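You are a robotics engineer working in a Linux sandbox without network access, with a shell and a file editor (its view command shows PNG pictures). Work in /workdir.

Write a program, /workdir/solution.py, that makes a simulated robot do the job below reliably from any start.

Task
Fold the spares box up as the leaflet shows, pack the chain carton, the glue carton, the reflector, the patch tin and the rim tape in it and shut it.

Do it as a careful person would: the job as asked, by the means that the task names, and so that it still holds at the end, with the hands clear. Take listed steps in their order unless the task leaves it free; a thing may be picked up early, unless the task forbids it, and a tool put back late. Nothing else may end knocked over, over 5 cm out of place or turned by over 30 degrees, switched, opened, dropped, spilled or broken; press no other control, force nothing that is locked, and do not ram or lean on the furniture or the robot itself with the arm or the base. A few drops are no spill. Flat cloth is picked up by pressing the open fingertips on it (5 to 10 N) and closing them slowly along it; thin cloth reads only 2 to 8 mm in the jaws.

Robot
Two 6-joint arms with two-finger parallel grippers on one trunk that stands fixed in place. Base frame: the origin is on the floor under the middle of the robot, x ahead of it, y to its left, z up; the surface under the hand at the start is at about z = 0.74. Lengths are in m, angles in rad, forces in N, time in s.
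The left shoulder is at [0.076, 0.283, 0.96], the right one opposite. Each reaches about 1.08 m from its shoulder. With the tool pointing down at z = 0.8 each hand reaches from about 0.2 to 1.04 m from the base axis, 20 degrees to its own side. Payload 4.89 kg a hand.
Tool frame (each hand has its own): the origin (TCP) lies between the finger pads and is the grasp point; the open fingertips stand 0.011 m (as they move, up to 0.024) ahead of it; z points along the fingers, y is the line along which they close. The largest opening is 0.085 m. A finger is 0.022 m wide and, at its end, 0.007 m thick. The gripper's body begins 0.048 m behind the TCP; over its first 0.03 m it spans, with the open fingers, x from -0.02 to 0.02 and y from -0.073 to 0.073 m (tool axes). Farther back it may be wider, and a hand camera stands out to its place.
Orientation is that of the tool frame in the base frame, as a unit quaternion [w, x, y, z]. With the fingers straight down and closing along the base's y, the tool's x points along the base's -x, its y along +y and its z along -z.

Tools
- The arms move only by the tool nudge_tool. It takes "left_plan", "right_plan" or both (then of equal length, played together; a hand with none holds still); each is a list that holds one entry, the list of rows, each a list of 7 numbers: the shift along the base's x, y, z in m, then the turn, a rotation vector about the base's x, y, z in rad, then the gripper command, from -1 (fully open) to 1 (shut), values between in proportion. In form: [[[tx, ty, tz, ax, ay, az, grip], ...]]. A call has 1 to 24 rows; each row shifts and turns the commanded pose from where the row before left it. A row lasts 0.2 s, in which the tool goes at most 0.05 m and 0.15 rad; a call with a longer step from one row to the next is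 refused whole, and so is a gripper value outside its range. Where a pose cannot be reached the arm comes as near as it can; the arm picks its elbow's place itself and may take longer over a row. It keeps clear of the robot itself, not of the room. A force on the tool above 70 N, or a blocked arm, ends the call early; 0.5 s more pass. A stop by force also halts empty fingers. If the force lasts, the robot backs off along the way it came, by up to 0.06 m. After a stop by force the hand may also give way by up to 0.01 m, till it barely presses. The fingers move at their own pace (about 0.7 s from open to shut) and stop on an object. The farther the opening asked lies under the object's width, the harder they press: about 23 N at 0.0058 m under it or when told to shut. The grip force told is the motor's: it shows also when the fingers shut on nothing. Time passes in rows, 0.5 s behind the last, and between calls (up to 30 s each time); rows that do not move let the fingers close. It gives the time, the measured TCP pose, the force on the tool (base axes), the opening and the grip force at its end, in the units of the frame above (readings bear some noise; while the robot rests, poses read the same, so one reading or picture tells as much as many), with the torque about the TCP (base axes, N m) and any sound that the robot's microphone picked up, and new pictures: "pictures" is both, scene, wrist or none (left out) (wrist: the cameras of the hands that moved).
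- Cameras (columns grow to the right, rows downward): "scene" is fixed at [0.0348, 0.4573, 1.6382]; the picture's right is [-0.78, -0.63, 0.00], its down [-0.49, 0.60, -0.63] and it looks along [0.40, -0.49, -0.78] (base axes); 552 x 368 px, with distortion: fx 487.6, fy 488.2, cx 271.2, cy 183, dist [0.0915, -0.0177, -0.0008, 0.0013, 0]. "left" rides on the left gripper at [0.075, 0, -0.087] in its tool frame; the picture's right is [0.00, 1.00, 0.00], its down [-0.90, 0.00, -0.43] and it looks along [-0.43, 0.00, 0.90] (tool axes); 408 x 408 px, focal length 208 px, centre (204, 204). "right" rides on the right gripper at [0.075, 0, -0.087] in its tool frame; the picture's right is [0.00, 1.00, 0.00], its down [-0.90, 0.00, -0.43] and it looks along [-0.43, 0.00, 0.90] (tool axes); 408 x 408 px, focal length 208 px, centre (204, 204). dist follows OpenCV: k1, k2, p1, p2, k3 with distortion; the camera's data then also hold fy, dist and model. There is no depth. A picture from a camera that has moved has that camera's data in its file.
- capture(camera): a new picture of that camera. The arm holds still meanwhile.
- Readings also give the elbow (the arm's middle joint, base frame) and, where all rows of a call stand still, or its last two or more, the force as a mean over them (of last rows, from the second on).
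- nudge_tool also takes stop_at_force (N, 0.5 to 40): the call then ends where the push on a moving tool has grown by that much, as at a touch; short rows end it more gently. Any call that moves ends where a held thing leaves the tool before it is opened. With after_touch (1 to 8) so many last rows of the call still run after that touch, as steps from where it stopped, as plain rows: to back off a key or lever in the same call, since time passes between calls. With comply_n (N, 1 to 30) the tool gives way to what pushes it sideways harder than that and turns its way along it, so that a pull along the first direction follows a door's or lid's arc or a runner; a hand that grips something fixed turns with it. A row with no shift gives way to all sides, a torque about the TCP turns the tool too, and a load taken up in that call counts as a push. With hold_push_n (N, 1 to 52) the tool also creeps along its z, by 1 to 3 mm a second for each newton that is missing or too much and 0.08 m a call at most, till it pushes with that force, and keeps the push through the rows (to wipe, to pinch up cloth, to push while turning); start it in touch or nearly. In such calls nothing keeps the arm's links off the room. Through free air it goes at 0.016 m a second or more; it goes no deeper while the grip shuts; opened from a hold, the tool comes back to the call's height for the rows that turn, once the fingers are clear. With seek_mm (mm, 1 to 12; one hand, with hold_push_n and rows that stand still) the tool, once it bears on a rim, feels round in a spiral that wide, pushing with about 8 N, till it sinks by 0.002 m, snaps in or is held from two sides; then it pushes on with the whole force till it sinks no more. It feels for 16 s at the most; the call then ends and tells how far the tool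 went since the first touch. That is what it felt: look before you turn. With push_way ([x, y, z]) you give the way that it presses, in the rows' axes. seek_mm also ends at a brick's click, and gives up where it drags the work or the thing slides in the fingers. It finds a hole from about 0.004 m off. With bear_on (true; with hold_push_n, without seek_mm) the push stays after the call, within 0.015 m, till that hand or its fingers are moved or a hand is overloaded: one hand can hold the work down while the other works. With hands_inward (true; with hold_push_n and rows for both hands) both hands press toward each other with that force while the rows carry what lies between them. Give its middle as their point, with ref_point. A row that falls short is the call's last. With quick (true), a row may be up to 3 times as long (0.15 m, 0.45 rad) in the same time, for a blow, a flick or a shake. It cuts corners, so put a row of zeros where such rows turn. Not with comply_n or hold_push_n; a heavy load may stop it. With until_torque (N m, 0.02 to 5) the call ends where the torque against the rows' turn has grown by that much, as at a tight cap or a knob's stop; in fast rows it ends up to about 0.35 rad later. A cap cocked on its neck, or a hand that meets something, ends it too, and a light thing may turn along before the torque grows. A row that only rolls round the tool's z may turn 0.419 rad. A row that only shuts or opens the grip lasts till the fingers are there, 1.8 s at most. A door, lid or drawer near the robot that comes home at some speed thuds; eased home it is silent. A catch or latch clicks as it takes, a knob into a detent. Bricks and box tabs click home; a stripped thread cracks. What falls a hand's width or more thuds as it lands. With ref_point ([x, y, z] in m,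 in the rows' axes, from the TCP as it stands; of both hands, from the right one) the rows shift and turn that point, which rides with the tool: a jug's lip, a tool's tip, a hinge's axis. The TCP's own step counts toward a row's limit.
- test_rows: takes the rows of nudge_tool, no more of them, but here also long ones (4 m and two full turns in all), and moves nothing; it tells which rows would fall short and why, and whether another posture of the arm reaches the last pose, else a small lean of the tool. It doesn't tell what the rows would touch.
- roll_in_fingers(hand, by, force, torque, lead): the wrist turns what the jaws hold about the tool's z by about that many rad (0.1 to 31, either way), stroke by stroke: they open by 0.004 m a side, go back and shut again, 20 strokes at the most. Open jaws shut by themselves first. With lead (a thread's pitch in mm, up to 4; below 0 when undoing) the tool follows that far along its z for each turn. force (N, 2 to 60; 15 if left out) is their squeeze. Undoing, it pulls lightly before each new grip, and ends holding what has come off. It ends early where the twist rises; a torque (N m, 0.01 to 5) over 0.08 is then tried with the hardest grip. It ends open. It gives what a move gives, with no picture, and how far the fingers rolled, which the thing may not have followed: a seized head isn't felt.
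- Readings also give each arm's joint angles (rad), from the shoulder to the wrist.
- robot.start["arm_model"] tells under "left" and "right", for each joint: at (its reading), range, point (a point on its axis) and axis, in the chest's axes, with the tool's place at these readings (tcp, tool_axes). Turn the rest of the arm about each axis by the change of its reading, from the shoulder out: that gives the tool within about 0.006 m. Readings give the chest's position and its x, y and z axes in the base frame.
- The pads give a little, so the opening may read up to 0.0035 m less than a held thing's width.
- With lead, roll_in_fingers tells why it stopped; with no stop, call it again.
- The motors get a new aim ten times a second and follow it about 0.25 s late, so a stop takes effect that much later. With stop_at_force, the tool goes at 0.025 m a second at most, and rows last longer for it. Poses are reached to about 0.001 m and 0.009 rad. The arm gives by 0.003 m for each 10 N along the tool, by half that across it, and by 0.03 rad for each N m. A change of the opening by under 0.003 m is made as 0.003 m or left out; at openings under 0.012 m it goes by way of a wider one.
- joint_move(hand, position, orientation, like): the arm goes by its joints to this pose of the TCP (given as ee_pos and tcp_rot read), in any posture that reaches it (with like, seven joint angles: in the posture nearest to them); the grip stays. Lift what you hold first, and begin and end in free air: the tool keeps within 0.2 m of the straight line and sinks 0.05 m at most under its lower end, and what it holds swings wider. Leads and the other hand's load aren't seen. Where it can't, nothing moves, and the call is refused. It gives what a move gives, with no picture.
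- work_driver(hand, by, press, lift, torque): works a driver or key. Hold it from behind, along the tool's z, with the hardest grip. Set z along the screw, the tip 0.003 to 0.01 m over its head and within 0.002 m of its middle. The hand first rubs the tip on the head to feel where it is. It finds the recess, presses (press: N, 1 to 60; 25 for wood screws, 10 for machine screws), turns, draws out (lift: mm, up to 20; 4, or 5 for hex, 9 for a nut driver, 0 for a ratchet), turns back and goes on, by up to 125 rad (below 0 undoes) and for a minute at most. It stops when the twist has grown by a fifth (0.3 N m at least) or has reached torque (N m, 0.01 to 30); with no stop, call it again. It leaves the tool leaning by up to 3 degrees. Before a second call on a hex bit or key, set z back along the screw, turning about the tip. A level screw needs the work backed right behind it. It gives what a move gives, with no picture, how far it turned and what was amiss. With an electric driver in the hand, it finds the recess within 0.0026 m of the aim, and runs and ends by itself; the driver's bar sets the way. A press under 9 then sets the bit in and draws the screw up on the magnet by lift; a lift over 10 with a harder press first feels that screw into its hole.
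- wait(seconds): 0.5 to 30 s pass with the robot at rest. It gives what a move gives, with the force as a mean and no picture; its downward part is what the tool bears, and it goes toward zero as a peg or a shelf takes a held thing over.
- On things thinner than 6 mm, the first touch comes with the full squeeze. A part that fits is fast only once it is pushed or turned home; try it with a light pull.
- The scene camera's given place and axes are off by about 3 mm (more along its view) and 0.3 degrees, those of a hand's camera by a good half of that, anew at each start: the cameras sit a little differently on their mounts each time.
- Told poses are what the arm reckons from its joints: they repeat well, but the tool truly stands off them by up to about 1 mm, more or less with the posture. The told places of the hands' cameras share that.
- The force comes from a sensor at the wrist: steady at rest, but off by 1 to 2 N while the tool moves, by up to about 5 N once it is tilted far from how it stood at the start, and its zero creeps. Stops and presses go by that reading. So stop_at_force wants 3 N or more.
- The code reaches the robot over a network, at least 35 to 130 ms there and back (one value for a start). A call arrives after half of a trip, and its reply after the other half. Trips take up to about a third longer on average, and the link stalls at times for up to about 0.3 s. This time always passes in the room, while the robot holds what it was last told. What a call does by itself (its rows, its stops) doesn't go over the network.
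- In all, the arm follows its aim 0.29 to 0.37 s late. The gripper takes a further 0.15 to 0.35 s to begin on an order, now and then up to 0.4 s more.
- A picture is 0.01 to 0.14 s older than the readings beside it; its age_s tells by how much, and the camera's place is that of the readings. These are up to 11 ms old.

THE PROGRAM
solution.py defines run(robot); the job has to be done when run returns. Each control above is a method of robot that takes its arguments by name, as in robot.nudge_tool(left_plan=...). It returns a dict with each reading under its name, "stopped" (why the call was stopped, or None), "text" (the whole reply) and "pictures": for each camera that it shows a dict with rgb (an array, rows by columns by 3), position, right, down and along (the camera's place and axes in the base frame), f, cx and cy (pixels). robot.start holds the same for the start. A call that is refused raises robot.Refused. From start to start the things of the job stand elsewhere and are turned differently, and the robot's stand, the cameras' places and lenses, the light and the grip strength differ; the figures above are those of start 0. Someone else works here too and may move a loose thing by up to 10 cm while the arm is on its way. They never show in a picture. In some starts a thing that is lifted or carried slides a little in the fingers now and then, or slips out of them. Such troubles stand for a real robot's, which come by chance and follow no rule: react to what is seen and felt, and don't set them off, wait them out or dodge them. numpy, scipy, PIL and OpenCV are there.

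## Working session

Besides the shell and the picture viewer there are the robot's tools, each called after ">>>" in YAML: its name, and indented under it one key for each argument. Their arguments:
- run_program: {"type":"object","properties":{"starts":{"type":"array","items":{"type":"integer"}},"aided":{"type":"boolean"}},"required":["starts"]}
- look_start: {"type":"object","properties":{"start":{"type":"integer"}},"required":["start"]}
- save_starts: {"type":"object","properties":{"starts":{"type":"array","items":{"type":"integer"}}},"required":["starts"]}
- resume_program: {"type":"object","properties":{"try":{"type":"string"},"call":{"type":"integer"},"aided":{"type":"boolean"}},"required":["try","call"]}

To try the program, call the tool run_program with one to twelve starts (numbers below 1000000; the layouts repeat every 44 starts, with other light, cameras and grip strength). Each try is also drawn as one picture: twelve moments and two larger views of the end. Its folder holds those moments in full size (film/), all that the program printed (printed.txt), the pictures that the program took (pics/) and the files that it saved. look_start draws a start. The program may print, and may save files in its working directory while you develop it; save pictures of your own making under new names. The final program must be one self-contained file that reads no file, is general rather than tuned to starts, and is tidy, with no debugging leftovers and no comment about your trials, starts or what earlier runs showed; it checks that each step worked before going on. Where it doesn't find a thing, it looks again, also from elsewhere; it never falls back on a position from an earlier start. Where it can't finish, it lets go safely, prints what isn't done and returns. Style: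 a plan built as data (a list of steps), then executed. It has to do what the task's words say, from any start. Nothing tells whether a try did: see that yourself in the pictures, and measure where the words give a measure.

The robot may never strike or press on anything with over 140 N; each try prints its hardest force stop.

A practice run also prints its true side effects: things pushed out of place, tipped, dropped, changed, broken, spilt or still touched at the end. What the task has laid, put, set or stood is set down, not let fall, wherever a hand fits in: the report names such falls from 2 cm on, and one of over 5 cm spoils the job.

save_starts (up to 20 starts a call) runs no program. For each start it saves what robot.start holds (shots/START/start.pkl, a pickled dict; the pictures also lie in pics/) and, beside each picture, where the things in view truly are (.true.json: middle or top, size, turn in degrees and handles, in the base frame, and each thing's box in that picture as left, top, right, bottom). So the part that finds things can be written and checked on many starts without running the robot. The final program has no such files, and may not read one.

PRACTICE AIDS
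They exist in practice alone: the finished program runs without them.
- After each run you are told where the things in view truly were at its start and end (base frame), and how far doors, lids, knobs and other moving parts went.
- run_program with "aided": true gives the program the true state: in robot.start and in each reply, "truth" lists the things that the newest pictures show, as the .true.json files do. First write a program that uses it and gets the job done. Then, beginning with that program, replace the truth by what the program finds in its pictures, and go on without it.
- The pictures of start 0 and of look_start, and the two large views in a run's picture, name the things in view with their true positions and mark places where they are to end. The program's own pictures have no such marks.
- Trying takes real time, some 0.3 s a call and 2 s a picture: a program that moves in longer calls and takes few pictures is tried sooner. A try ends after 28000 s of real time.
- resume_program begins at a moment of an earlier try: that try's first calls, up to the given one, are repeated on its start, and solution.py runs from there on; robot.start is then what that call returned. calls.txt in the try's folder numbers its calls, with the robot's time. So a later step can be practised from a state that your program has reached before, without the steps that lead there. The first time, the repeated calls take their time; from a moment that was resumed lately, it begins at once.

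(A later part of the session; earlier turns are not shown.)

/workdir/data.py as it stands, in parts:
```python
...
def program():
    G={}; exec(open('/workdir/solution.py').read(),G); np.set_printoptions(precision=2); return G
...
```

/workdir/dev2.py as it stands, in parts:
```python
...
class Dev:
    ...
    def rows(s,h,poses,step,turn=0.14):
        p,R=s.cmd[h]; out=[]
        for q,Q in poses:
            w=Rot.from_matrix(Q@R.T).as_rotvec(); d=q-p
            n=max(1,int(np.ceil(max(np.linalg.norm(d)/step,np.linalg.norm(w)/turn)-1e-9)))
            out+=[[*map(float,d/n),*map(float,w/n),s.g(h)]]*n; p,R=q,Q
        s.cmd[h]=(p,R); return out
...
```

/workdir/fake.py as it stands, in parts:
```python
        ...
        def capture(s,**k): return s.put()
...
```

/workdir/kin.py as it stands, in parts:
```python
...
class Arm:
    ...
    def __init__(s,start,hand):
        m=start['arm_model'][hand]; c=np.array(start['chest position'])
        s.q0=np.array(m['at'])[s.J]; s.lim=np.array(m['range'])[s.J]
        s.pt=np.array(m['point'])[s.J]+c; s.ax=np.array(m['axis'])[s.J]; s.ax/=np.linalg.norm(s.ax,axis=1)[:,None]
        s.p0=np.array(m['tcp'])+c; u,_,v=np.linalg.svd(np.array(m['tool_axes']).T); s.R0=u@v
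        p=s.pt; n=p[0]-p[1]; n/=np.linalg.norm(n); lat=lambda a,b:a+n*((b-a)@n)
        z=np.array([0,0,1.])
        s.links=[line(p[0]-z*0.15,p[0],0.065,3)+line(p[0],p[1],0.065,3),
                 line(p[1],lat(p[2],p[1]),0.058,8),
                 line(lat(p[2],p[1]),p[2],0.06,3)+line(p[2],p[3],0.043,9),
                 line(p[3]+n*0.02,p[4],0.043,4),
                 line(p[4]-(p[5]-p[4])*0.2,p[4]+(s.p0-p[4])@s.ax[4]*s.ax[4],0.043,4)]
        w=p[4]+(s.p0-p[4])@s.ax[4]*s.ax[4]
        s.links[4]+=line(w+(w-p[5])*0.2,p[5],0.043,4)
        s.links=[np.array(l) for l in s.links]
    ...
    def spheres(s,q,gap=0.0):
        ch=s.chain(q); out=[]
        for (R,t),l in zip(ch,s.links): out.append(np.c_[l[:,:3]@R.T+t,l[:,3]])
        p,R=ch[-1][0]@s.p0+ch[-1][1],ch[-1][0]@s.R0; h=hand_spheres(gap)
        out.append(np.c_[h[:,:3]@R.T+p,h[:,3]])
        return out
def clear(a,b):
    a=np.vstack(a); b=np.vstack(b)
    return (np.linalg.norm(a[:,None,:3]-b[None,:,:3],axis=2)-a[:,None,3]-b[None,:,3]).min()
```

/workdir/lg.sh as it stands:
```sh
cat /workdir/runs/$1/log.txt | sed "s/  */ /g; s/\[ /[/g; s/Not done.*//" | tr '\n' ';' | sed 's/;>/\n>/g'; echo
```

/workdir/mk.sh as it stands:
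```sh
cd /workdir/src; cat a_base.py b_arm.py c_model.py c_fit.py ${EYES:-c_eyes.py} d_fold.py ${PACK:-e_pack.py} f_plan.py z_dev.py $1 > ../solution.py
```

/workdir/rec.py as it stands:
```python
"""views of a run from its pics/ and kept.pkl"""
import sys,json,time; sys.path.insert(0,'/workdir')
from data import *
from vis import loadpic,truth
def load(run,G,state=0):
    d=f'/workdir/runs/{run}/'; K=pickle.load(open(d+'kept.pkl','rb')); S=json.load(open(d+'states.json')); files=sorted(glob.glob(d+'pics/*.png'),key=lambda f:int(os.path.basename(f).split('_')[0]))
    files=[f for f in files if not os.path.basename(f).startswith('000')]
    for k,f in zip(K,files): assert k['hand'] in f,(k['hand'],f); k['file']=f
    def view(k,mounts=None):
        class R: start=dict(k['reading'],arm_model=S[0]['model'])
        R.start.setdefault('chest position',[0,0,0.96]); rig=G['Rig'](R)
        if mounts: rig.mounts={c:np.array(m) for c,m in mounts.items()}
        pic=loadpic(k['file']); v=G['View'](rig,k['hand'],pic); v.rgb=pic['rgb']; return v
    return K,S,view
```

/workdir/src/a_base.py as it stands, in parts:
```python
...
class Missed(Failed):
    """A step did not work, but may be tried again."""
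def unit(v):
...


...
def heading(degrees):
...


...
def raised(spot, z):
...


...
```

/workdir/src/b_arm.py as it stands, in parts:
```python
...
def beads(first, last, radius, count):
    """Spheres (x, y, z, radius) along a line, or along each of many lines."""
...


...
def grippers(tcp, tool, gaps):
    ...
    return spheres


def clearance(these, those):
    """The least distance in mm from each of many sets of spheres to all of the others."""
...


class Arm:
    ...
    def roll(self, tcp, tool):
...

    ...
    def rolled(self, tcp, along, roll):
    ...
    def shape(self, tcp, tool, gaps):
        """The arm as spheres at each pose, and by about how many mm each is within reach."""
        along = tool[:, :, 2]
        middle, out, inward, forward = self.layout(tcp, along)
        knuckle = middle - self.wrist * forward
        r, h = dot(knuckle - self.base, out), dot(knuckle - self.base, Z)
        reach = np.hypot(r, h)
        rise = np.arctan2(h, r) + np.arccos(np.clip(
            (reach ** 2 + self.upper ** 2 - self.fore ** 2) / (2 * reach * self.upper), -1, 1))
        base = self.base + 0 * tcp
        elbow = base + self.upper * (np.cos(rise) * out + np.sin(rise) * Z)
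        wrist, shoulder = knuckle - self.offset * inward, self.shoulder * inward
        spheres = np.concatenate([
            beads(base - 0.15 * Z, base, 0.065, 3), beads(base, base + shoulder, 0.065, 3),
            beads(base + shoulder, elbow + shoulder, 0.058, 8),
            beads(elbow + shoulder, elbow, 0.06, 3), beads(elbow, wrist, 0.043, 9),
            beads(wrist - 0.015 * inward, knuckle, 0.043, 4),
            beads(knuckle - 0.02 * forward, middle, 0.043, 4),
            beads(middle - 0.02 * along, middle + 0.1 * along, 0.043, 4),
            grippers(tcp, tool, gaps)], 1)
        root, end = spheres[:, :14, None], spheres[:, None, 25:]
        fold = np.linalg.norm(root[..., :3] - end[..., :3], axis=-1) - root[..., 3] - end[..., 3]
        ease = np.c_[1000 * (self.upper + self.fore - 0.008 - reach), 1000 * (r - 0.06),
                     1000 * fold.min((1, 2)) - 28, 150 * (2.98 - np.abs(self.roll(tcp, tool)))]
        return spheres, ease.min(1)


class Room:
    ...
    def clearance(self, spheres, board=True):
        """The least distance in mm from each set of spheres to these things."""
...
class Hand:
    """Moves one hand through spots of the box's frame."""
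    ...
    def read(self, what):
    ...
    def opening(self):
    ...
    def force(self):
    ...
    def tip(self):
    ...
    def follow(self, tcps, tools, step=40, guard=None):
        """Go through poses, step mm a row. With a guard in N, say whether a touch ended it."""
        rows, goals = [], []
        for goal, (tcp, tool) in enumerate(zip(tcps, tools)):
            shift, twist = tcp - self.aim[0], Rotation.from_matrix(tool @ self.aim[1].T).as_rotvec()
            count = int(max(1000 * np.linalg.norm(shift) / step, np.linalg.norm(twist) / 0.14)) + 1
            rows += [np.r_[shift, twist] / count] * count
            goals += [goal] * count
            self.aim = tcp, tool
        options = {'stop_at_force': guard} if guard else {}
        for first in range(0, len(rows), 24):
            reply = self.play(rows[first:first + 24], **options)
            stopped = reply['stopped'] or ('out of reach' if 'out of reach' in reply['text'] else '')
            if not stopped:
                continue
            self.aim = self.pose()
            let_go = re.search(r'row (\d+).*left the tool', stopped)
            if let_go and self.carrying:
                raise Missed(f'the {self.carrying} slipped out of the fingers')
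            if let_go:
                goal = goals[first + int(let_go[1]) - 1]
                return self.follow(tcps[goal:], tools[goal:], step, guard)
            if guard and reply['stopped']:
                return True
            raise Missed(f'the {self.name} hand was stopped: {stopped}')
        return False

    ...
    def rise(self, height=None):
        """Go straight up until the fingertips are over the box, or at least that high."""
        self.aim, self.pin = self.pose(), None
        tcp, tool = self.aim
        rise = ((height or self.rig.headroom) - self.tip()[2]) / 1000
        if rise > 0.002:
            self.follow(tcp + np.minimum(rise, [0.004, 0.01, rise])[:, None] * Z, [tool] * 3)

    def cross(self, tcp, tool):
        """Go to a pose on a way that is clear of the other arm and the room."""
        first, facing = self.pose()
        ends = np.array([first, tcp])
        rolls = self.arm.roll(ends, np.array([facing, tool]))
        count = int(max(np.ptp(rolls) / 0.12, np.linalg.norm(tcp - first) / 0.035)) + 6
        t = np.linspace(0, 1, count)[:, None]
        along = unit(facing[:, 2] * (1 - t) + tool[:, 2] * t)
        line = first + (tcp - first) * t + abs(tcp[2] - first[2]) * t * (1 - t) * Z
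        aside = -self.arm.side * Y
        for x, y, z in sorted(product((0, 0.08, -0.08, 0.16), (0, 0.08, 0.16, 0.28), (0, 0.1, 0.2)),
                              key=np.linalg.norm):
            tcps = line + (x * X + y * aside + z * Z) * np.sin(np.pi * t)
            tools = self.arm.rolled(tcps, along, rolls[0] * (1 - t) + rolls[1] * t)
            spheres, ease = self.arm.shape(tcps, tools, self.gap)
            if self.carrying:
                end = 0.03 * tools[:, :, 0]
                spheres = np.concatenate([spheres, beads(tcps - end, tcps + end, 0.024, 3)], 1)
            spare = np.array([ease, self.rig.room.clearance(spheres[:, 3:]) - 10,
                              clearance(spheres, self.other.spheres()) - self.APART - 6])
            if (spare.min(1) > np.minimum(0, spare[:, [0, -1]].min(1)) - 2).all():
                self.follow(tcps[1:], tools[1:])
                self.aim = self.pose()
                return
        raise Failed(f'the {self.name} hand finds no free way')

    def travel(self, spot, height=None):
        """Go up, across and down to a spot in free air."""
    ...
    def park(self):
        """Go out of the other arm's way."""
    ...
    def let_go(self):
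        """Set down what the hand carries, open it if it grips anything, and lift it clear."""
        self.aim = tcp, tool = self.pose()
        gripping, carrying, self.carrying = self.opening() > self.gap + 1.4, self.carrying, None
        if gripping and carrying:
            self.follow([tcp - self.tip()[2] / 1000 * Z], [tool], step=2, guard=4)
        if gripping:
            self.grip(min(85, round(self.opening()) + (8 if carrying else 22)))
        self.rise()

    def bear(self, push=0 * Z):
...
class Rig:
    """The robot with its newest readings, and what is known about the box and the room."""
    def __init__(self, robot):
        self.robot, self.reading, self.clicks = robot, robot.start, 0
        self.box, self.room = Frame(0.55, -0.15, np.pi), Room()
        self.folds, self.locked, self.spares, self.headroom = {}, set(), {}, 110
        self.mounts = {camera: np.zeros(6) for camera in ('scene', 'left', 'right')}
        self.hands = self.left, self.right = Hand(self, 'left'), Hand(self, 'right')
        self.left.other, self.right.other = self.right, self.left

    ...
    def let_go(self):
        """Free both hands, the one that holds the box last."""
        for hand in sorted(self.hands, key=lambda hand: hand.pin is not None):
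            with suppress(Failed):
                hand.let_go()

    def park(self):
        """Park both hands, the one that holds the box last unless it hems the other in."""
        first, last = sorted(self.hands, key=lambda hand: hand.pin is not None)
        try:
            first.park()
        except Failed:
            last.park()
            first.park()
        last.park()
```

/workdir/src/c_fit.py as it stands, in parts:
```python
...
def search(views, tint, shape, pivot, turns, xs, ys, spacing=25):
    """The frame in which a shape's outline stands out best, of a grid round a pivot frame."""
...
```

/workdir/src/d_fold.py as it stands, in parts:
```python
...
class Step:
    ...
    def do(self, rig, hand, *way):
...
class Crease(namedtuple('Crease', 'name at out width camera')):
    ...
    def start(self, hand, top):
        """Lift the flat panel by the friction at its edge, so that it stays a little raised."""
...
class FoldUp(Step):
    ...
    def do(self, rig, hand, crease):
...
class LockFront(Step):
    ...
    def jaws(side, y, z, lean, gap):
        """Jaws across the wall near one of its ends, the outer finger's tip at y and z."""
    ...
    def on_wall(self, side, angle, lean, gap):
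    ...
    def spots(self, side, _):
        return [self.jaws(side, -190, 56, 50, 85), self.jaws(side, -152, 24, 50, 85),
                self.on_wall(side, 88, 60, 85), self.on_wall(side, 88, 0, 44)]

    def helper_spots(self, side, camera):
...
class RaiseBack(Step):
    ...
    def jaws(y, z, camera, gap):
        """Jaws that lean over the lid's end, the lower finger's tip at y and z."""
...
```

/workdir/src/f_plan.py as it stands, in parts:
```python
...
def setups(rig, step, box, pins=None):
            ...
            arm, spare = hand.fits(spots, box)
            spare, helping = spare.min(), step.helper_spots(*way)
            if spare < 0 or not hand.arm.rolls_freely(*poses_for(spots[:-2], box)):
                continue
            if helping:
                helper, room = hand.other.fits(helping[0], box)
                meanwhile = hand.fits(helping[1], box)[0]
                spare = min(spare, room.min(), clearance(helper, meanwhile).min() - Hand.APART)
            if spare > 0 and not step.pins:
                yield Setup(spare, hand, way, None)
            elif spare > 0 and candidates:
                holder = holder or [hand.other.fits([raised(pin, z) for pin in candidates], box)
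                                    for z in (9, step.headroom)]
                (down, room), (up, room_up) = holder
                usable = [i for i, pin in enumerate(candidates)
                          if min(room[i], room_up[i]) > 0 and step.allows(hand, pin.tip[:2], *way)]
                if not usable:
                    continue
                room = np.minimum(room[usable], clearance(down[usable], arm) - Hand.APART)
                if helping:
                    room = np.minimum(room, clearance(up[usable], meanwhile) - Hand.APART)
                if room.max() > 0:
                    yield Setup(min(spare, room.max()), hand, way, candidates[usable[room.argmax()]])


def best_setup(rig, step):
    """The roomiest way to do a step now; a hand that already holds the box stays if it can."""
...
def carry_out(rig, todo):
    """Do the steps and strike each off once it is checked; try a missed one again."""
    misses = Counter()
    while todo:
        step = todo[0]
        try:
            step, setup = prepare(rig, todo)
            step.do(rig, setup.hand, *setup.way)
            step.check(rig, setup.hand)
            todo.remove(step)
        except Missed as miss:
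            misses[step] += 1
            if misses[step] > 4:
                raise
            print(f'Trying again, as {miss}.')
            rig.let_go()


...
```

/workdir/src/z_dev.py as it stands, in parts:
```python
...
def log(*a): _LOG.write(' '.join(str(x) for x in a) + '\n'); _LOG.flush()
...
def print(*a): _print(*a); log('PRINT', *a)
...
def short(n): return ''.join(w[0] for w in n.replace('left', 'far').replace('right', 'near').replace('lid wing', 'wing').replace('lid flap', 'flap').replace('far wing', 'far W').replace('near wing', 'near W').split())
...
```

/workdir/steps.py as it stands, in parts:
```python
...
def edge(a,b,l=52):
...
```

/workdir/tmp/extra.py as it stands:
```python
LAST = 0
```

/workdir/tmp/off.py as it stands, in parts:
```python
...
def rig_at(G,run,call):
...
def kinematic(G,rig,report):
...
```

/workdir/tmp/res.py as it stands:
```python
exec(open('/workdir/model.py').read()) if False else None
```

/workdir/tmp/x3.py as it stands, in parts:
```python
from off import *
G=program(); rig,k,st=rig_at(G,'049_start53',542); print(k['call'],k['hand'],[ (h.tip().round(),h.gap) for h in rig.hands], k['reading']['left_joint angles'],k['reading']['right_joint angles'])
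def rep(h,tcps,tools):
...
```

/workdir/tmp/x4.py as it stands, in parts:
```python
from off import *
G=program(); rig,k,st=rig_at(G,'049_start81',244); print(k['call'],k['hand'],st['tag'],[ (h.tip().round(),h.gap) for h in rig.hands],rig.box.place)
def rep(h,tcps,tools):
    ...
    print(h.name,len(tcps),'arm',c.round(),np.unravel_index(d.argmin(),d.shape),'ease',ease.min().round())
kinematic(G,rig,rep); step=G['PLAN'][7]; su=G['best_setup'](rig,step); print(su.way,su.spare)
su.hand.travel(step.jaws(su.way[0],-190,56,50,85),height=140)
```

```bash
cd /workdir && grep -n "def spheres" -A22 kin.py | cut -c1-200; cat >> tmp/x4.py <<'E'
import kin
from vis import start
rig,k,st=rig_at(G,'049_start81',244); r=k['reading']; print(r['left_joint angles'],r['left_elbow'],r['right_joint angles'],r['right_elbow'])
S=dict(r,arm_model=st['model']); S.setdefault('chest position',[0,0,0.96])
print(rig.left.spheres()[0][[3,5,13,16,25,29,33,37]]); print(rig.right.spheres()[0][[5,13,16,25,29,33,37]])
def rep(h,tcps,tools):
    if len(tcps)>3: sp,ease=h.arm.shape(tcps,tools,h.gap); print(sp[8,[13,16,25,26,29,30,33,34,37]]); print(tcps[8],tools[8].T)
kinematic(G,rig,rep); su=G['best_setup'](rig,step); su.hand.travel(step.jaws(su.way[0],-190,56,50,85),height=140)
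E
cd tmp; python3 x4.py | tail -n +5; grep -h "out of reach" ../runs/049_start81/printed.txt ../runs/049_start81/log.txt | head -1
```

```text
54:    def spheres(s,q,gap=0.0):
55-        ch=s.chain(q); out=[]
56-        for (R,t),l in zip(ch,s.links): out.append(np.c_[l[:,:3]@R.T+t,l[:,3]])
57-        p,R=ch[-1][0]@s.p0+ch[-1][1],ch[-1][0]@s.R0; h=hand_spheres(gap)
58-        out.append(np.c_[h[:,:3]@R.T+p,h[:,3]])
59-        return out
60-def clear(a,b):
61-    a=np.vstack(a); b=np.vstack(b)
62-    return (np.linalg.norm(a[:,None,:3]-b[None,:,:3],axis=2)-a[:,None,3]-b[None,:,3]).min()
[0.761, 1.051, 0.0, 1.066, 1.991, 0.897, 1.342] [0.3221, 0.161, 1.171] [-0.131, -0.546, 0.0, 2.318, 1.77, 1.571, -0.243] [-0.158, -0.3842, 1.323]
[[ 0.06  0.42  0.96  0.07]
 [-0.04  0.32  0.96  0.07]
 [ 0.23  0.07  1.17  0.06]
 [ 0.33  0.17  1.17  0.06]
 [ 0.57 -0.07  0.97  0.04]
 [ 0.48 -0.16  0.97  0.04]
 [ 0.55 -0.23  0.96  0.04]
 [ 0.5  -0.27  0.88  0.04]]
[[ 0.08 -0.28  0.96  0.07]
 [-0.14 -0.25  1.32  0.06]
 [-0.16 -0.39  1.32  0.06]
 [ 0.22 -0.44  1.25  0.04]
 [ 0.24 -0.31  1.25  0.04]
 [ 0.34 -0.32  1.25  0.04]
 [ 0.34 -0.32  1.15  0.04]]
[[-0.08 -0.37  1.38  0.06]
 [ 0.03 -0.46  1.38  0.06]
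 [ 0.22 -0.23  1.13  0.04]
 [ 0.23 -0.24  1.13  0.04]
 [ 0.12 -0.15  1.13  0.04]
 [ 0.11 -0.16  1.13  0.04]
 [ 0.18 -0.07  1.11  0.04]
 [ 0.17 -0.06  1.12  0.04]
 [ 0.22 -0.13  1.03  0.04]]
[ 0.28 -0.2   0.93] [[-0.85 -0.53 -0.06]
 [-0.36  0.66 -0.66]
 [ 0.39 -0.54 -0.75]]
Trying again, as the right hand was stopped: out of reach.
```

View /workdir/runs/049_start81/film/10_662s.png

```text
The path /workdir/runs/049_start81/film/10_662s.png does not exist. Please provide a valid path.
```

```bash
cd /workdir
cat > tmp/probe2.py <<'E'
def run(robot):
    rig = Rig(robot); rng = np.random.default_rng(int(abs(robot.start['right_ee_pos'][0]) * 1e5)); out = []
    def pose(lo, hi):
        lean = rng.uniform(0, 1.15); az = rng.uniform(0, 360); along = np.sin(lean) * heading(az) - np.cos(lean) * Z
        return rng.uniform(lo, hi), along, rng.uniform(-2.6, 2.6)
    for trial in range(8):
        still, mover = rig.hands if trial % 2 else rig.hands[::-1]
        try:
            rig.park()
            for _ in range(200):
                p, a, r = pose([0.3, -0.35, 0.93], [0.55, 0.1, 0.97]); M = still.arm.rolled(p[None], a[None], r); sp, e = still.arm.shape(p[None], M, 0)
                if e[0] > 10 and clearance(sp, mover.spheres())[0] > 70 and a[2] < -0.7 and sp[0, :, 0].max() < 0.6: break
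            still.gap = 0; still.cross(p, M[0])
        except Failed as f: log('skip', f); continue
        other = still.spheres(); p0, M0 = mover.pose(); r0 = mover.arm.roll(p0[None], M0[None])[0, 0]; n = 0
        for _ in range(6000):
            p, a, r = pose([0.22, -0.45, 0.77], [0.7, 0.3, 1.05]); t = np.linspace(0, 1, 200)[:, None]
            P = p0 + (p - p0) * t; Ms = mover.arm.rolled(P, unit(M0[:, 2] * (1 - t) + a * t), r0 + (r - r0) * t)
            sp, e = mover.arm.shape(P[::10], Ms[::10], 85); c = clearance(sp, other)
            if c.min() > -10: continue
            sp, e = mover.arm.shape(P, Ms, 85); c = clearance(sp, other); j = np.argmax(c < -10); i = np.argmax(c < 65)
            if e[:j].min() < 10 or i < 8: continue
            d = cdist(sp[j, :, :3], other[0, :, :3]) - sp[j, :, 3:] - other[0, :, 3]; a_, b_ = np.unravel_index(d.argmin(), d.shape)
            if min(a_, b_) > 25 and rng.random() < 0.7: continue
            idx = np.unique(np.r_[np.linspace(0, i, 6)[1:], np.linspace(i, j, 19)].astype(int)); prev = p0, M0; rows = []
            for k in idx:
                rows.append([*map(float, P[k] - prev[0]), *map(float, Rotation.from_matrix(Ms[k] @ prev[1].T).as_rotvec()), -1.0]); prev = P[k], Ms[k]
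            try: text = robot.test_rows(**{mover.name + '_plan': [rows]})['text']
            except robot.Refused as f: text = 'refused ' + str(f)
            out.append(dict(mover=mover.name, still=still.pose(), P=P[idx], M=Ms[idx], text=text)); n += 1
            if n >= 25: break
    pickle.dump((out, robot.start['arm_model']), open('probe.pkl', 'wb'))
E
sh mk.sh /workdir/tmp/probe2.py
```

```text
(no output)
```

>>> run_program:
  starts: [0]
  aided: true

```text
start 0: the program ran to its end; ended at 110 s after 220 calls; force stops 0; side effects: none; picture: runs/050_start0/film.png
truly, at the start (base frame, m): spares box middle [0.391, -0.084, 0.741], turned -167.0 degrees; chain carton middle [0.583, 0.162, 0.76], turned -145.0 degrees; spares box inside top [0.391, -0.085, 0.743], turned -167.0 degrees; glue carton middle [0.543, 0.22, 0.759], turned -152.0 degrees; reflector middle [0.548, 0.298, 0.758], turned -143.0 degrees; patch tin middle [0.464, 0.267, 0.758], turned -138.0 degrees; rim tape middle [0.496, 0.358, 0.757], turned -148.0 degrees; box leaflet middle [0.679, -0.172, 0.873], turned -84.0 degrees; spares board middle [0.524, 0.257, 0.744], turned -148.0 degrees; spares box left side middle [0.516, -0.056, 0.741], turned to 0.0 degrees (shut 90.0, open 0.0); spares box left back ear middle [0.542, -0.17, 0.741], turned to 0.0 degrees (shut 90.0, open 0.0); spares box left front ear middle [0.49, 0.059, 0.741], turned to -0.0 degrees (shut 90.0, open 0.0); spares box back wall middle [0.417, -0.199, 0.741], turned to -0.0 degrees (shut 90.0, open 0.0); spares box left lid wing middle [0.557, -0.287, 0.741], turned to 0.0 degrees (shut 90.0, open 0.0); spares box front wall middle [0.365, 0.032, 0.741], turned to -0.0 degrees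 (shut 90.0, open 0.0); spares box wall top middle [0.359, 0.061, 0.741], turned to -0.0 degrees (shut 90.0, open 0.0)
truly, at the end (base frame, m): spares box middle [0.391, -0.084, 0.741], turned -167.0 degrees; chain carton middle [0.583, 0.162, 0.76], turned -145.0 degrees; glue carton middle [0.543, 0.22, 0.759], turned -152.0 degrees; reflector middle [0.548, 0.298, 0.758], turned -143.0 degrees; patch tin middle [0.464, 0.267, 0.758], turned -138.0 degrees; rim tape middle [0.496, 0.358, 0.757], turned -148.0 degrees; spares box back wall middle [0.417, -0.199, 0.741], turned to -0.0 degrees (shut 90.0, open 0.0); spares box right side middle [0.266, -0.112, 0.741], turned to 0.0 degrees (shut 90.0, open 0.0); spares box right back ear middle [0.292, -0.226, 0.741], turned to 0.0 degrees (shut 90.0, open 0.0); spares box front wall middle [0.365, 0.032, 0.741], turned to -0.0 degrees (shut 90.0, open 0.0); spares box left side middle [0.516, -0.056, 0.741], turned to 0.0 degrees (shut 90.0, open 0.0); spares box left back ear middle [0.542, -0.17, 0.741], turned to 0.0 degrees (shut 90.0, open 0.0); spares box lid middle [0.442, -0.309, 0.741], turned to 0.0 degrees (shut 90.0, open 0.0); spares box right front ear middle [0.241, 0.003, 0.741], turned to -0.0 degrees (shut 90.0, open 0.0); spares box wall top middle [0.359, 0.061, 0.741], turned to -0.0 degrees (shut 90.0, open 0.0); spares box right lid wing middle [0.327, -0.338, 0.741], turned to 0.0 degrees (shut 90.0, open 0.0)
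truly, parts that move: spares box left side turns from 90 (shut) to 0 (open) degrees: 0 at the start, 0 to 0 on the way, 0 at the end; spares box left back ear turns from 90 (shut) to 0 (open) degrees: 0 at the start, 0 to 0 on the way, 0 at the end; spares box left front ear turns from 90 (shut) to 0 (open) degrees: -0 at the start, -0 to -0 on the way, -0 at the end; spares box back wall turns from 90 (shut) to 0 (open) degrees: -0 at the start, -0 to -0 on the way, -0 at the end; spares box left lid wing turns from 90 (shut) to 0 (open) degrees: 0 at the start, 0 to 0 on the way, 0 at the end; spares box front wall turns from 90 (shut) to 0 (open) degrees: -0 at the start, -0 to -0 on the way, -0 at the end; spares box wall top turns from 90 (shut) to 0 (open) degrees: -0 at the start, -0 to -0 on the way, -0 at the end; spares box inner wall turns from 90 (shut) to 0 (open) degrees: -0 at the start, -0 to -0 on the way, -0 at the end
```

```bash
cd /workdir && cat > tmp/x5.py <<'E'
from off import *
import re, collections
from vis import start
G=program()
class R: start=start(0); Refused=KeyError
rig=G['Rig'](R); out,_=pickle.load(open('/workdir/runs/050_start0/probe.pkl','rb')); rows=[]; why=collections.Counter()
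N=['base']*3+['sh']*3+['up']*8+['elb']*3+['fore']*9+['w1']*4+['w2']*4+['w3']*4+['body']*3+['blk']*2+['cam']*2+['fing']*14+['capS','capE','cap1','cap2','cap3','x','x']
for o in out:
    m=re.search(r'\(row (\d+): ([^;]*)',o['text']); why[m[2] if m else o['text'][:40]]+=1
    h=getattr(rig,o['mover']); oth=h.other.arm.shape(o['still'][0][None],o['still'][1][None],0)[0]; sp,e=h.arm.shape(o['P'],o['M'],85); c=G['clearance'](sp,oth)
    if m and 'other arm' not in m[2]: continue
    j=int(m[1])-1 if m else len(c)-1
    d=G['cdist'](sp[j,:,:3],oth[0,:,:3])-sp[j,:,3:]-oth[0,:,3]; a,b=np.unravel_index(d.argmin(),d.shape)
    rows.append((tuple(sorted((N[a],N[b]))),c[j] if m else -15))
print(why); D=collections.defaultdict(list)
for k,c in rows: D[k].append(round(c))
for k in sorted(D): print(k,sorted(D[k]))
E
cd tmp; python3 x5.py
```

```text
Counter({'every row is in reach': 119, 'the arm would meet the other arm': 81})
('blk', 'blk') [-15, -15, -15, -15]
('blk', 'body') [-15, -15]
('blk', 'cam') [-15, -15, -15, -15, -15, -15]
('blk', 'fing') [-15, -15, -15, -15, -15, -15, -15, -3]
('blk', 'w2') [-15, -15, -15, -15, -15, -14, -11, -6]
('blk', 'w3') [-15, -15, -15, -15, -13, -13, -12, -11, -11, -10, -6, -4]
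('body', 'cam') [-15, -15]
('body', 'fing') [-15, -15, -15, -15, -15, -15, -15, -15, -15, -15, -15, -15, -15, -15, -15, -15, -15, -15, -15, -15]
('body', 'w3') [-10]
('cam', 'fing') [-15, -15, -15, -15, -15, -15, -15, -15, -15, -15, -15, -15, -15, -15, -15, -15, -15, -15, -15, -15, -15, -15]
('cam', 'w1') [9]
('cam', 'w2') [-15, -15]
('cam', 'w3') [-15, -15, -15, -15, -15, -15]
('elb', 'w3') [6, 20, 20, 24]
('fing', 'fing') [-15, -15, -15, -15, -15, -15, -15, -15, -15, -15, -15, -15, -15, -15, -15, -15, -15, -15, -15, -15, -15, -15, -15, -15, -15, -15]
('fing', 'w2') [-15, -14, 1]
('fing', 'w3') [-15, -15, -15, -15, -15, -15, -15, -15, -10]
('fore', 'w2') [14, 20]
('fore', 'w3') [-13, -12, -11, 2, 2, 10]
('up', 'w2') [-6]
('up', 'w3') [-15, -15, -12, -12, -12, -12, -7, -6, -4, 10, 16, 29, 40, 42]
('w1', 'w2') [-14, -11, 11, 12]
('w1', 'w3') [-13, -12, -11, -11]
('w2', 'w2') [-15, -14, -11, -8]
('w2', 'w3') [-15, -14, -12, -12, -12, -11, -11, -10, -9, -5, -5, -4, -4, -2, -1]
('w3', 'w3') [-14, -13, -13, -12, -12, -11, -11, -11, -10, -10, -7, -5, -5, -2]
```

```bash
cd /workdir && python3 - <<'E'
p='src/b_arm.py'; s=open(p).read()
s=s.replace("""            grippers(tcp, tool, gaps)], 1)
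        root, end = spheres[:, :14, None], spheres[:, None, 25:]
""","""            grippers(tcp, tool, gaps),
            beads(base + 1.2 * shoulder, elbow + 1.2 * shoulder, 0.066, 2),
            beads(elbow, elbow, 0.075, 1), beads(wrist - 0.02 * inward, wrist, 0.055, 2)], 1)
        root, end = spheres[:, :14, None], spheres[:, None, 25:-5]
""")
open(p,'w').write(s)
E
sh mk.sh; cd tmp; sed -i "s/'capS','capE','cap1','cap2','cap3'/'capS','capE','elb2','cap1','cap1b'/" x5.py; python3 x5.py | grep -E "cap[SE1]|elb|fore|'up|w1"; python3 x4.py | sed -n 3p
```

```text
('cam', 'cap1') [-3]
('cap1', 'w2') [-3, 10, 12, 13]
('cap1b', 'w2') [1, 2, 8]
('capE', 'w3') [1, 21, 25, 25]
('fore', 'w3') [-13, -12, -11, 2, 2, 10]
('up', 'w2') [-6]
('up', 'w3') [-15, -15, -12, -12, -12, -12, -7, -6, -4, 10, 16]
('w1', 'w2') [-14, -11]
('w1', 'w3') [-13, -12, -11, -11]
right 11 arm [103. 100.  98.  97.  99. 103. 113.  87.  53.  33.  36.] (np.int64(34), np.int64(60)) ease 52.0
```

```bash
cd /workdir && cat >> tmp/x5.py <<'E'
print()
for o in out:
    m=re.search(r'\(row (\d+): ([^;]*)',o['text'])
    if not m: continue
    h=getattr(rig,o['mover']); oth=h.other.arm.shape(o['still'][0][None],o['still'][1][None],0)[0][0]; sp,e=h.arm.shape(o['P'],o['M'],85); j=int(m[1])-1
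    d=G['cdist'](sp[j,:,:3],oth[:,:3])-sp[j,:,3:]-oth[:,3]; a,b=np.unravel_index(d.argmin(),d.shape)
    if d.min()<0.003: continue
    A,B=sp[j],oth
    if N[a] in('capE','up','fore','cap1','cap1b'): A,B,a,b=B,A,b,a
    ax=G['unit'](B[13,:3]-B[16,:3]); u=G['unit'](B[13,:3]-B[6,:3]); 
    print('#',j,len(sp),N[a],a,N[b],b,round(1000*d.min()),'mid rel elbow',(1000*np.array([ax,u,np.cross(ax,u)])@(A[33,:3]-B[13,:3])).round(),'along',(np.array([ax,u,np.cross(ax,u)])@G['unit'](A[37,:3]-A[34,:3])).round(1),re.search('short by [^;]*',o['text'])[0][9:])
E
cd tmp; python3 x5.py | grep '^#'
```

```text
# 16 23 w2 30 cap1 62 13 mid rel elbow [-360.  -76. -446.] along [-0.  -1.  -0.2] 0.013 m and 0.017 rad
# 18 23 w2 30 cap1 62 10 mid rel elbow [-354.  -74. -447.] along [-0.  -1.  -0.2] 0.014 m and 0.035 rad
# 20 23 w3 34 fore 21 10 mid rel elbow [-41.  -6. 223.] along [ 0.3 -0.9  0.3] 0.004 m and 0.017 rad
# 9 23 w3 34 capE 60 25 mid rel elbow [ 76. -48. 136.] along [ 0.2 -0.6  0.7] 0.003 m and 0.0 rad
# 9 23 w3 34 capE 60 25 mid rel elbow [100. -70. 109.] along [-0.1 -0.8  0.6] 0.006 m and 0.017 rad
# 12 23 w3 34 capE 60 21 mid rel elbow [  74.  -62. -128.] along [ 0.3 -0.3 -0.9] 0.007 m and 0.017 rad
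# 19 23 w2 30 cap1 62 12 mid rel elbow [-360. -105.  455.] along [ 0.3 -0.8  0.6] 0.003 m and 0.0 rad
# 17 23 w3 34 up 11 16 mid rel elbow [  39. -124.  113.] along [-0.3 -0.9  0.3] 0.006 m and 0.017 rad
# 19 23 w2 30 cap1b 63 8 mid rel elbow [-240.  220. -480.] along [-0.3 -0.9 -0.2] 0.006 m and 0.0 rad
# 17 23 w3 34 up 8 10 mid rel elbow [ -25. -330.  119.] along [-0.  -0.8  0.5] 0.006 m and 0.017 rad
```

```bash
cd /workdir && python3 - <<'E'
p='src/b_arm.py'; s=open(p).read()
s=s.replace("""            beads(base + 1.2 * shoulder, elbow + 1.2 * shoulder, 0.066, 2),
            beads(elbow, elbow, 0.075, 1), beads(wrist - 0.02 * inward, wrist, 0.055, 2)], 1)
        root, end = spheres[:, :14, None], spheres[:, None, 25:-5]
""","""            beads(base + shoulder, elbow + shoulder, 0.095, 2), beads(elbow, elbow, 0.08, 1),
            beads(wrist - 0.02 * inward, wrist, 0.06, 2),
            beads(middle - 0.025 * along, middle, 0.052, 1)], 1)
        root, end = spheres[:, :14, None], spheres[:, None, 25:-6]
""")
open(p,'w').write(s)
E
sh mk.sh; cd tmp; sed -i "s/'cap1b',/'cap1b','cap3',/" x5.py; python3 x5.py | grep -E "cap[SE13]|elb|fore|'up|w1" | cut -c1-150; python3 x4.py | sed -n 3p
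```

```text
('blk', 'cap3') [-22, -22, -21, -20, -19, -18, -15, -15, -13]
('body', 'cap3') [-21, -15]
('cam', 'cap1') [-8]
('cam', 'cap3') [-15, -15]
('cap1', 'w2') [-8]
('cap1b', 'w2') [-4, -3, 3]
('cap3', 'cap3') [-33, -32, -31, -29, -26, -26, -26, -23, -22, -18, -18, -16, -15, -15, -15]
('cap3', 'capE') [-40, -27, -26, -24, -20, -11, -6, 1, 6]
('cap3', 'fing') [-18, -15]
('cap3', 'fore') [-21, -15, -14, -11, -2]
('cap3', 'up') [-25, -24, -23, -20, -19, -16, -15, -15, -9, -2]
('cap3', 'w1') [-25, -16]
('cap3', 'w2') [-22, -22, -21, -18, -15, -15, -15, -13, -13]
('cap3', 'w3') [-24, -24, -22, -21, -21, -20, -18, -17, -16, -16, -15]
('up', 'w3') [-12]
('w1', 'w3') [-12, -11]
# 17 23 cap3 64 capE 60 6 mid rel elbow [  39. -124.  113.] along [-0.3 -0.9  0.3] 0.006 m and 0.017 rad
# 19 23 w2 30 cap1b 63 3 mid rel elbow [-240.  220. -480.] along [-0.3 -0.9 -0.2] 0.006 m and 0.0 rad
right 11 arm [103. 100.  98.  97.  99. 103. 106.  69.  36.  15.  14.] (np.int64(64), np.int64(60)) ease 52.0
```

```bash
cd /workdir && python3 - <<'E'
def sub(p,*pairs):
    s=open(p).read()
    for a,b in zip(pairs[::2],pairs[1::2]):
        assert a in s,(p,a); s=s.replace(a,b)
    open(p,'w').write(s)
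open('/workdir/ed.py','w').write('''def sub(p,*pairs):
    p='/workdir/src/'+p; s=open(p).read()
    for a,b in zip(pairs[::2],pairs[1::2]):
        assert s.count(a)==1,(p,a,s.count(a)); s=s.replace(a,b)
    open(p,'w').write(s)
''')
sub('src/b_arm.py',"""            beads(base + shoulder, elbow + shoulder, 0.095, 2), beads(elbow, elbow, 0.08, 1),
            beads(wrist - 0.02 * inward, wrist, 0.06, 2),
            beads(middle - 0.025 * along, middle, 0.052, 1)], 1)
        root, end = spheres[:, :14, None], spheres[:, None, 25:-6]
""","""            beads(base + 1.1 * shoulder, base, 0.08, 1),
            beads(elbow + 1.15 * shoulder, elbow, 0.102, 1), beads(elbow, elbow, 0.08, 1),
            beads(wrist - 0.02 * inward, wrist, 0.058, 2)], 1)
        root, end = spheres[:, :14, None], spheres[:, None, 25:-5]
""",
"""            if guard and reply['stopped']:
                return True
""","""            if guard and reply['stopped']:
                return True
            self.rig.margin += 8
""",
"""        if rise > 0.002:
            self.follow(tcp + np.minimum(rise, [0.004, 0.01, rise])[:, None] * Z, [tool] * 3)
""","""        if rise > 0.002:
            tcps = tcp + np.minimum(rise, [0.004, 0.01, rise / 2, rise])[:, None] * Z
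            tools = np.array([tool] * 4)
            apart = clearance(self.arm.shape(tcps, tools, self.gap)[0], self.other.spheres())
            if apart.min() < min(0, apart[0] - 2):
                raise Missed(f'the {self.name} hand is hemmed in')
            self.follow(tcps, tools)
        self.pin = None
""",
"        self.aim, self.pin = self.pose(), None\n        tcp, tool = self.aim\n","        self.aim = tcp, tool = self.pose()\n",
"""            if (spare.min(1) > np.minimum(0, spare[:, [0, -1]].min(1)) - 2).all():""",
"""            if (spare.min(1) > np.minimum(self.rig.margin, spare[:, [0, -1]].min(1)) - 2).all():""",
'''        """Set down what the hand carries, open it if it grips anything, and lift it clear."""''',
'''        """Set down what the hand carries and open it if it grips anything."""''',
"""(8 if carrying else 22)))
        self.rise()
""","""(8 if carrying else 22)))
""",
"""        self.robot, self.reading, self.clicks = robot, robot.start, 0
""","""        self.robot, self.reading, self.clicks = robot, robot.start, 0
        self.misses, self.margin = Counter(), 0
""",
'''        """Free both hands, the one that holds the box last."""
        for hand in sorted(self.hands, key=lambda hand: hand.pin is not None):
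            with suppress(Failed):
                hand.let_go()
''','''        """Free both hands and take them away."""
        for action in (self.left.let_go, self.right.let_go, self.park):
            with suppress(Failed):
                action()
''',
"""        first, last = sorted(self.hands, key=lambda hand: hand.pin is not None)
""","""        first, last = sorted(self.hands, key=lambda hand: (hand.pin is not None, -hand.tip()[2]))
""")
sub('src/f_plan.py',"""            if spare > 0 and not step.pins:""","""            if spare > rig.margin and not step.pins:""",
"elif spare > 0 and candidates","elif spare > rig.margin and candidates","if room.max() > 0:","if room.max() > rig.margin:",
"""    misses = Counter()
""","","""            todo.remove(step)
        except Missed as miss:
            misses[step] += 1
            if misses[step] > 4:""","""            todo.remove(step)
            rig.margin = 0
        except Missed as miss:
            rig.misses[step] += 1
            if rig.misses[step] > 4:""")
E
sh mk.sh; cd tmp; python3 x5.py | grep -E "cap[SE13]|elb|fore|'up|w1" | cut -c1-100; python3 x4.py | sed -n 2,3p; cd ..; sh lg.sh 049_start74 | head -9 | cut -c1-250; sh lg.sh 049_start79 | tail -5
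```

```text
('cam', 'cap1') [-6]
('cap1', 'w2') [-6, 7]
('cap1b', 'w2') [-2, -1, 5]
('capE', 'w2') [-22, -12]
('capE', 'w3') [-36, -18, -16, -15, -13, -9, -7, 7]
('capS', 'w2') [10]
('fore', 'w3') [-13, -12, -11]
('up', 'w2') [-6]
('up', 'w3') [-15, -15, -12, -12, -12, -12, -7, -6, -4]
('w1', 'w2') [-14, -11]
('w1', 'w3') [-13, -12, -11, -11]
# 20 23 w2 30 cap1 62 7 mid rel elbow [-258.  -16. -547.] along [ 0.5 -0.9  0.2] 0.004 m and 0.017 r
# 17 23 w3 34 capE 60 7 mid rel elbow [  39. -124.  113.] along [-0.3 -0.9  0.3] 0.006 m and 0.017 r
# 19 23 w2 30 cap1b 63 5 mid rel elbow [-240.  220. -480.] along [-0.3 -0.9 -0.2] 0.006 m and 0.0 ra
# 17 23 w2 31 capS 59 10 mid rel elbow [ -25. -330.  119.] along [-0.  -0.8  0.5] 0.006 m and 0.017 
(1, array([0., 1., 0.])) 14.102062040024506
right 11 arm [103. 100.  98.  97.  99. 103.  94.  56.  23.   3.   5.] (np.int64(34), np.int64(60)) ease 52.0
 locate 10 blank ok 0.94/586 [459. 9. 170.]; locate 10 table ok 0.36/466 [296. 521. -0.]; locate 10 leaflet ok 0.73/396 [664. -65. -94.]; locate 10 board ok 0.72/339 [644. 322. -92.]
> near side up r sp17 pin[-30 0]/-90 calls 30 42; seen ns=93 | true ns=94 nfe=-39; true nbe=-39
> far side up r sp3 pin[0 -20]/-90 calls 62 76; seen fs=93 | true fs=92 ffe=-33
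> far back ear in r sp20 pin[0 -20]/-90 calls 98 98; seen fbe=91 fs=88 | true fs=86 fbe=92
> far front ear in r sp24 pin[30 -180]/-30 calls 109 124; seen ffe=91 fs=86 | true ffe=92
> near back ear in r sp30 pin[30 -180]/-30 calls 135 135; seen nbe=91 ns=88 | true ns=88 nbe=91; ?look l 155 [-0.2 -3.5 -0.2] 0.80/320 pics 1
> near front ear in l sp48 pin[0 200]/120 calls 146 161; seen nfe=91 ns=88 | true ; true nfe=91
> front wall up r sp3 pin[-30 45]/0 calls 172 187; seen fw=42 wt=6 iw=46 | true fw=41 wt=36; true iw=14; ?look l 222 [-0.7 -3.5 -0.4] 0.89/210 pics 1; ?look l 228 [-0.8 -3.1 -0.6] 0.84/194 pics 1
> wall top over and the inner wall down l sp26 pin[-30 0]/90 calls 212 228; ! stop 237 stopped in row 3 (left hand): the held thing left the tool; the commanded pose is now the measured one;PRINT Trying again, as the inner wall is not folded down.; t
> near wing up r sp22 pin[-25 205]/-90 calls 473 489; seen nW=90 | true nW=90
> flap up r sp34 pin[-25 205]/-90 calls 510 510; seen f=72 | true f=72; ?look r 530 [-0.1 -3.2 0.1] 0.82/182 pics 1
> lift the lid r sp76 calls 530 534; true l=4; seen bw=14 l=7 | true l=7 bw=14
> shut the lid r sp24 calls 552 553;PRINT Trying again, as the flap does not go in.
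> shut the lid r sp24 calls 570 571;PRINT Stopped, as the box is nowhere to be seen. ;END t 1368 calls 590 look mean [0. -0.1 0.3] sd [0.6 1.7 0.2] ns=90 nbe=90 nfe=91 fs=89 ffe=91 fbe=92 fw=90 wt=84 iw=95 bw=14 l=7 f=72 fW=90 nW=90;
```

```bash
cd /workdir && cat res.py; python3 - <<'E'
from ed import sub
sub('d_fold.py',"""        return [self.jaws(side, -190, 56, 50, 85), self.jaws(side, -152, 24, 50, 85),
                self.on_wall(side, 88, 60, 85), self.on_wall(side, 88, 0, 44)]
""","""        start = self.jaws(side, -190, 56, 50, 85)
        return [raised(start, 140), start, self.jaws(side, -152, 24, 50, 85),
                self.on_wall(side, 88, 60, 85), self.on_wall(side, 88, 0, 44)]
""")
E
cat > tmp/watch.py <<'E'
def watch(rig, hand, tag):
    T = {}
    for cam in WATCH or (hand.name,):
        r = rig.robot.capture(camera=cam); T.update({t['name'].replace('spares box ', ''): t for t in r['truth']})
    log('  w', tag, ' '.join(f'{short(n)}={t["now"]:.0f}' for n, t in T.items() if 'now' in t and short(n) in NAMES), 'gap', round(hand.opening(), 1), 'F', hand.force().round(), hand.tip().round())
WATCH = (); NAMES = 'fw wt iw nfe ffe ns fs'.split(); _mv = Hand.move; _gr = Hand.grip; ON = [False]
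def move(self, *a, **k):
    r = _mv(self, *a, **k)
    if ON[0]: watch(self.rig, self, f'{self.name[0]}{_calls[0]}')
    return r
def grip(self, g):
    r = _gr(self, g)
    if ON[0]: watch(self.rig, self, f'grip{g}')
    return r
Hand.move, Hand.grip = move, grip
E
cat tmp/watch.py > tmp/e1.py; cat >> tmp/e1.py <<'E'
def resume(rig, todo):
    ON[0] = True; step = todo[0]; su = best_setup(rig, step); log(su.way)
    try: step.do(rig, su.hand, *su.way)
    except Missed as m: log(m)
    for c in ('scene', 'left', 'right'): rig.robot.capture(camera=c)
    return []
E
python3 res.py 049_start74 'do fold the wall top' 99 tmp/e1.py
```

```text
"""python3 res.py RUNPREFIX 'tag substring' [LAST] [extra.py] -> builds solution.py for resume, prints try and call"""
import sys, json, glob, os
run=sorted(glob.glob(f'/workdir/runs/{sys.argv[1]}*'))[-1]
S=[s for s in json.load(open(run+'/states.json')) if sys.argv[2] in s['tag']][0]
src=f'STATE = {S!r}\n'
for a in sys.argv[3:]: src+=open(a).read() if a.endswith('.py') else f'LAST = {a}\n'
open('/workdir/tmp/extra.py','w').write(src); os.system('sh /workdir/mk.sh /workdir/tmp/extra.py')
print(os.path.basename(run), S['call'], S['tag'])
049_start74 228 do fold the wall top over and the inner wall down
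```

>>> resume_program:
  try: "049_start74"
  call: 228
  aided: true

```text
start 74: the program ran to its end; ended at 608 s after 27 calls; force stops 0; side effects: spares box is still touched; spares box front is still touched; spares box inner is still touched; picture: runs/051_start74/film.png
truly, at the start (base frame, m): spares box middle [0.458, 0.007, 0.741], turned 171.0 degrees; chain carton middle [0.753, 0.317, 0.76], turned -89.0 degrees; spares box inside top [0.457, 0.005, 0.743], turned 171.0 degrees; glue carton middle [0.683, 0.315, 0.759], turned -96.0 degrees; reflector middle [0.62, 0.363, 0.758], turned -87.0 degrees; patch tin middle [0.599, 0.277, 0.758], turned -82.0 degrees; rim tape middle [0.542, 0.354, 0.757], turned -92.0 degrees; box leaflet middle [0.761, -0.074, 0.873], turned -94.0 degrees; spares box left back ear middle [0.565, -0.13, 0.741], turned to 0.0 degrees (shut 90.0, open 0.0); spares box left side middle [0.584, -0.014, 0.741], turned to 0.0 degrees (shut 90.0, open 0.0); spares box left lid wing middle [0.536, -0.244, 0.741], turned to 0.0 degrees (shut 90.0, open 0.0); spares box left front ear middle [0.603, 0.102, 0.741], turned to -0.0 degrees (shut 90.0, open 0.0); spares box back wall middle [0.438, -0.11, 0.741], turned to -0.0 degrees (shut 90.0, open 0.0); spares board middle [0.641, 0.32, 0.744], turned -92.0 degrees; spares box lid middle [0.42, -0.221, 0.741], turned to 0.0 degrees (shut 90.0, open 0.0); spares box front wall middle [0.477, 0.124, 0.741], turned to -0.0 degrees (shut 90.0, open 0.0)
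truly, at the end (base frame, m): spares box middle [0.455, 0.01, 0.741], turned 170.0 degrees; chain carton middle [0.753, 0.317, 0.76], turned -89.0 degrees; spares box inside top [0.454, 0.008, 0.743], turned 170.0 degrees; glue carton middle [0.683, 0.315, 0.759], turned -96.0 degrees; reflector middle [0.62, 0.363, 0.758], turned -87.0 degrees; patch tin middle [0.599, 0.277, 0.758], turned -82.0 degrees; spares box right front ear middle [0.398, 0.109, 0.768], turned to 89.5 degrees (shut 90.0, open 0.0); spares box wall top middle [0.469, 0.097, 0.794], turned to 96.0 degrees (shut 90.0, open 0.0); spares box inner wall middle [0.467, 0.085, 0.769], turned to 64.2 degrees (shut 90.0, open 0.0); spares box front wall middle [0.47, 0.1, 0.768], turned to 88.9 degrees (shut 90.0, open 0.0); spares box left side middle [0.555, -0.007, 0.768], turned to 90.1 degrees (shut 90.0, open 0.0); spares box left back ear middle [0.511, -0.088, 0.768], turned to 91.7 degrees (shut 90.0, open 0.0); spares box right side middle [0.355, 0.026, 0.768], turned to 90.1 degrees (shut 90.0, open 0.0); spares box back wall middle [0.435, -0.107, 0.741], turned to 0.1 degrees (shut 90.0, open 0.0); spares box right back ear middle [0.369, -0.065, 0.768], turned to 90.5 degrees (shut 90.0, open 0.0); spares box lid middle [0.416, -0.218, 0.742], turned to -0.1 degrees (shut 90.0, open 0.0)
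truly, parts that move: spares box left back ear turns from 90 (shut) to 0 (open) degrees: 0 at the start, -62.3 to 164.7 on the way, 91.7 at the end; spares box left side turns from 90 (shut) to 0 (open) degrees: 0 at the start, 0 to 155.9 on the way, 90.1 at the end; spares box left lid wing turns from 90 (shut) to 0 (open) degrees: 0 at the start, 0 to 0.2 on the way, 0.2 at the end; spares box left front ear turns from 90 (shut) to 0 (open) degrees: -0 at the start, -62.3 to 164 on the way, 89.5 at the end; spares box back wall turns from 90 (shut) to 0 (open) degrees: -0 at the start, -0.1 to 0.2 on the way, 0.1 at the end; spares box lid turns from 90 (shut) to 0 (open) degrees: 0 at the start, -0.1 to 0.1 on the way, -0.1 at the end; spares box front wall turns from 90 (shut) to 0 (open) degrees: -0 at the start, -0.1 to 89.9 on the way, 88.9 at the end; spares box wall top turns from 90 (shut) to 0 (open) degrees: -0 at the start, -0.1 to 97.3 on the way, 96 at the end
The box is done.
```

```bash
cd /workdir && cat runs/051_start74/log.txt | sed 's/  */ /g' | cut -c1-130; python3 - <<'E'
import glob,cv2,numpy as np
f=sorted(glob.glob('/workdir/runs/051_start74/pics/*.png'))[-3:]; ims=[cv2.imread(x) for x in f]; g=cv2.imread(sorted(glob.glob('/workdir/runs/051_start74/film/*.png'))[-1]); print(f,g.shape)
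ims.append(g); cv2.imwrite('/workdir/tmp/a.png',np.hstack([cv2.resize(i,None,fx=380/i.shape[0],fy=380/i.shape[0]) for i in ims]))
E
```

```text
(1, array([0., 1., 0.]))
 w l230 fs=85 iw=14 wt=36 ffe=92 nfe=91 fw=40 gap 84.7 F [-1. -1. 1.] [ 60. -163. 89.]
 w l231 iw=14 wt=36 nfe=91 fs=85 fw=40 ffe=92 gap 84.7 F [ 1. -0. 1.] [ 60. -125. 56.]
 w l232 iw=14 nfe=91 wt=36 fs=85 fw=79 ffe=92 ns=88 gap 85.1 F [-0. -4. -0.] [ 60. -74. 83.]
 w l233 nfe=91 iw=14 wt=36 fs=85 fw=80 ffe=92 ns=88 gap 66.9 F [-1. -3. 1.] [ 60. -78. 75.]
 w l234 nfe=91 wt=36 iw=14 fs=85 fw=81 ffe=92 ns=88 gap 46.0 F [ 1. -2. 1.] [ 60. -83. 66.]
 w l235 nfe=92 wt=76 iw=28 fs=87 fw=90 ns=88 ffe=95 gap 43.1 F [ 0. -0. 5.] [ 60. -72. 48.]
 ! stop 236 stopped in row 3 (left hand): the held thing left the tool; the commanded pose is now the measured one
 w l237 nfe=90 wt=95 iw=31 fw=88 fs=90 ns=90 ffe=90 gap 32.5 F [-0. 2. 5.] [ 60. -76. 37.]
 ! stop 238 stopped in row 3 (left hand): the held thing left the tool; the commanded pose is now the measured one
 w l239 nfe=90 wt=97 iw=56 fw=89 fs=90 ns=90 ffe=90 gap 23.2 F [-1. 3. 7.] [ 60. -81. 29.]
 w l240 nfe=90 wt=97 iw=63 fw=89 fs=90 ns=90 ffe=90 gap 18.8 F [ 1. 15. 16.] [ 60. -82. 27.]
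 w l241 nfe=90 wt=96 iw=64 fw=89 fs=90 ns=90 ffe=90 gap 18.8 F [ 3. 17. 18.] [ 60. -83. 27.]
the inner wall is not folded down
PRINT The box is done.
END t 608 calls 242 look mean [0. 0. 0.] sd [0. 0. 0.] 
['/workdir/runs/051_start74/pics/295_scene.png', '/workdir/runs/051_start74/pics/296_left.png', '/workdir/runs/051_start74/pics/297_right.png'] (400, 640, 3)
```

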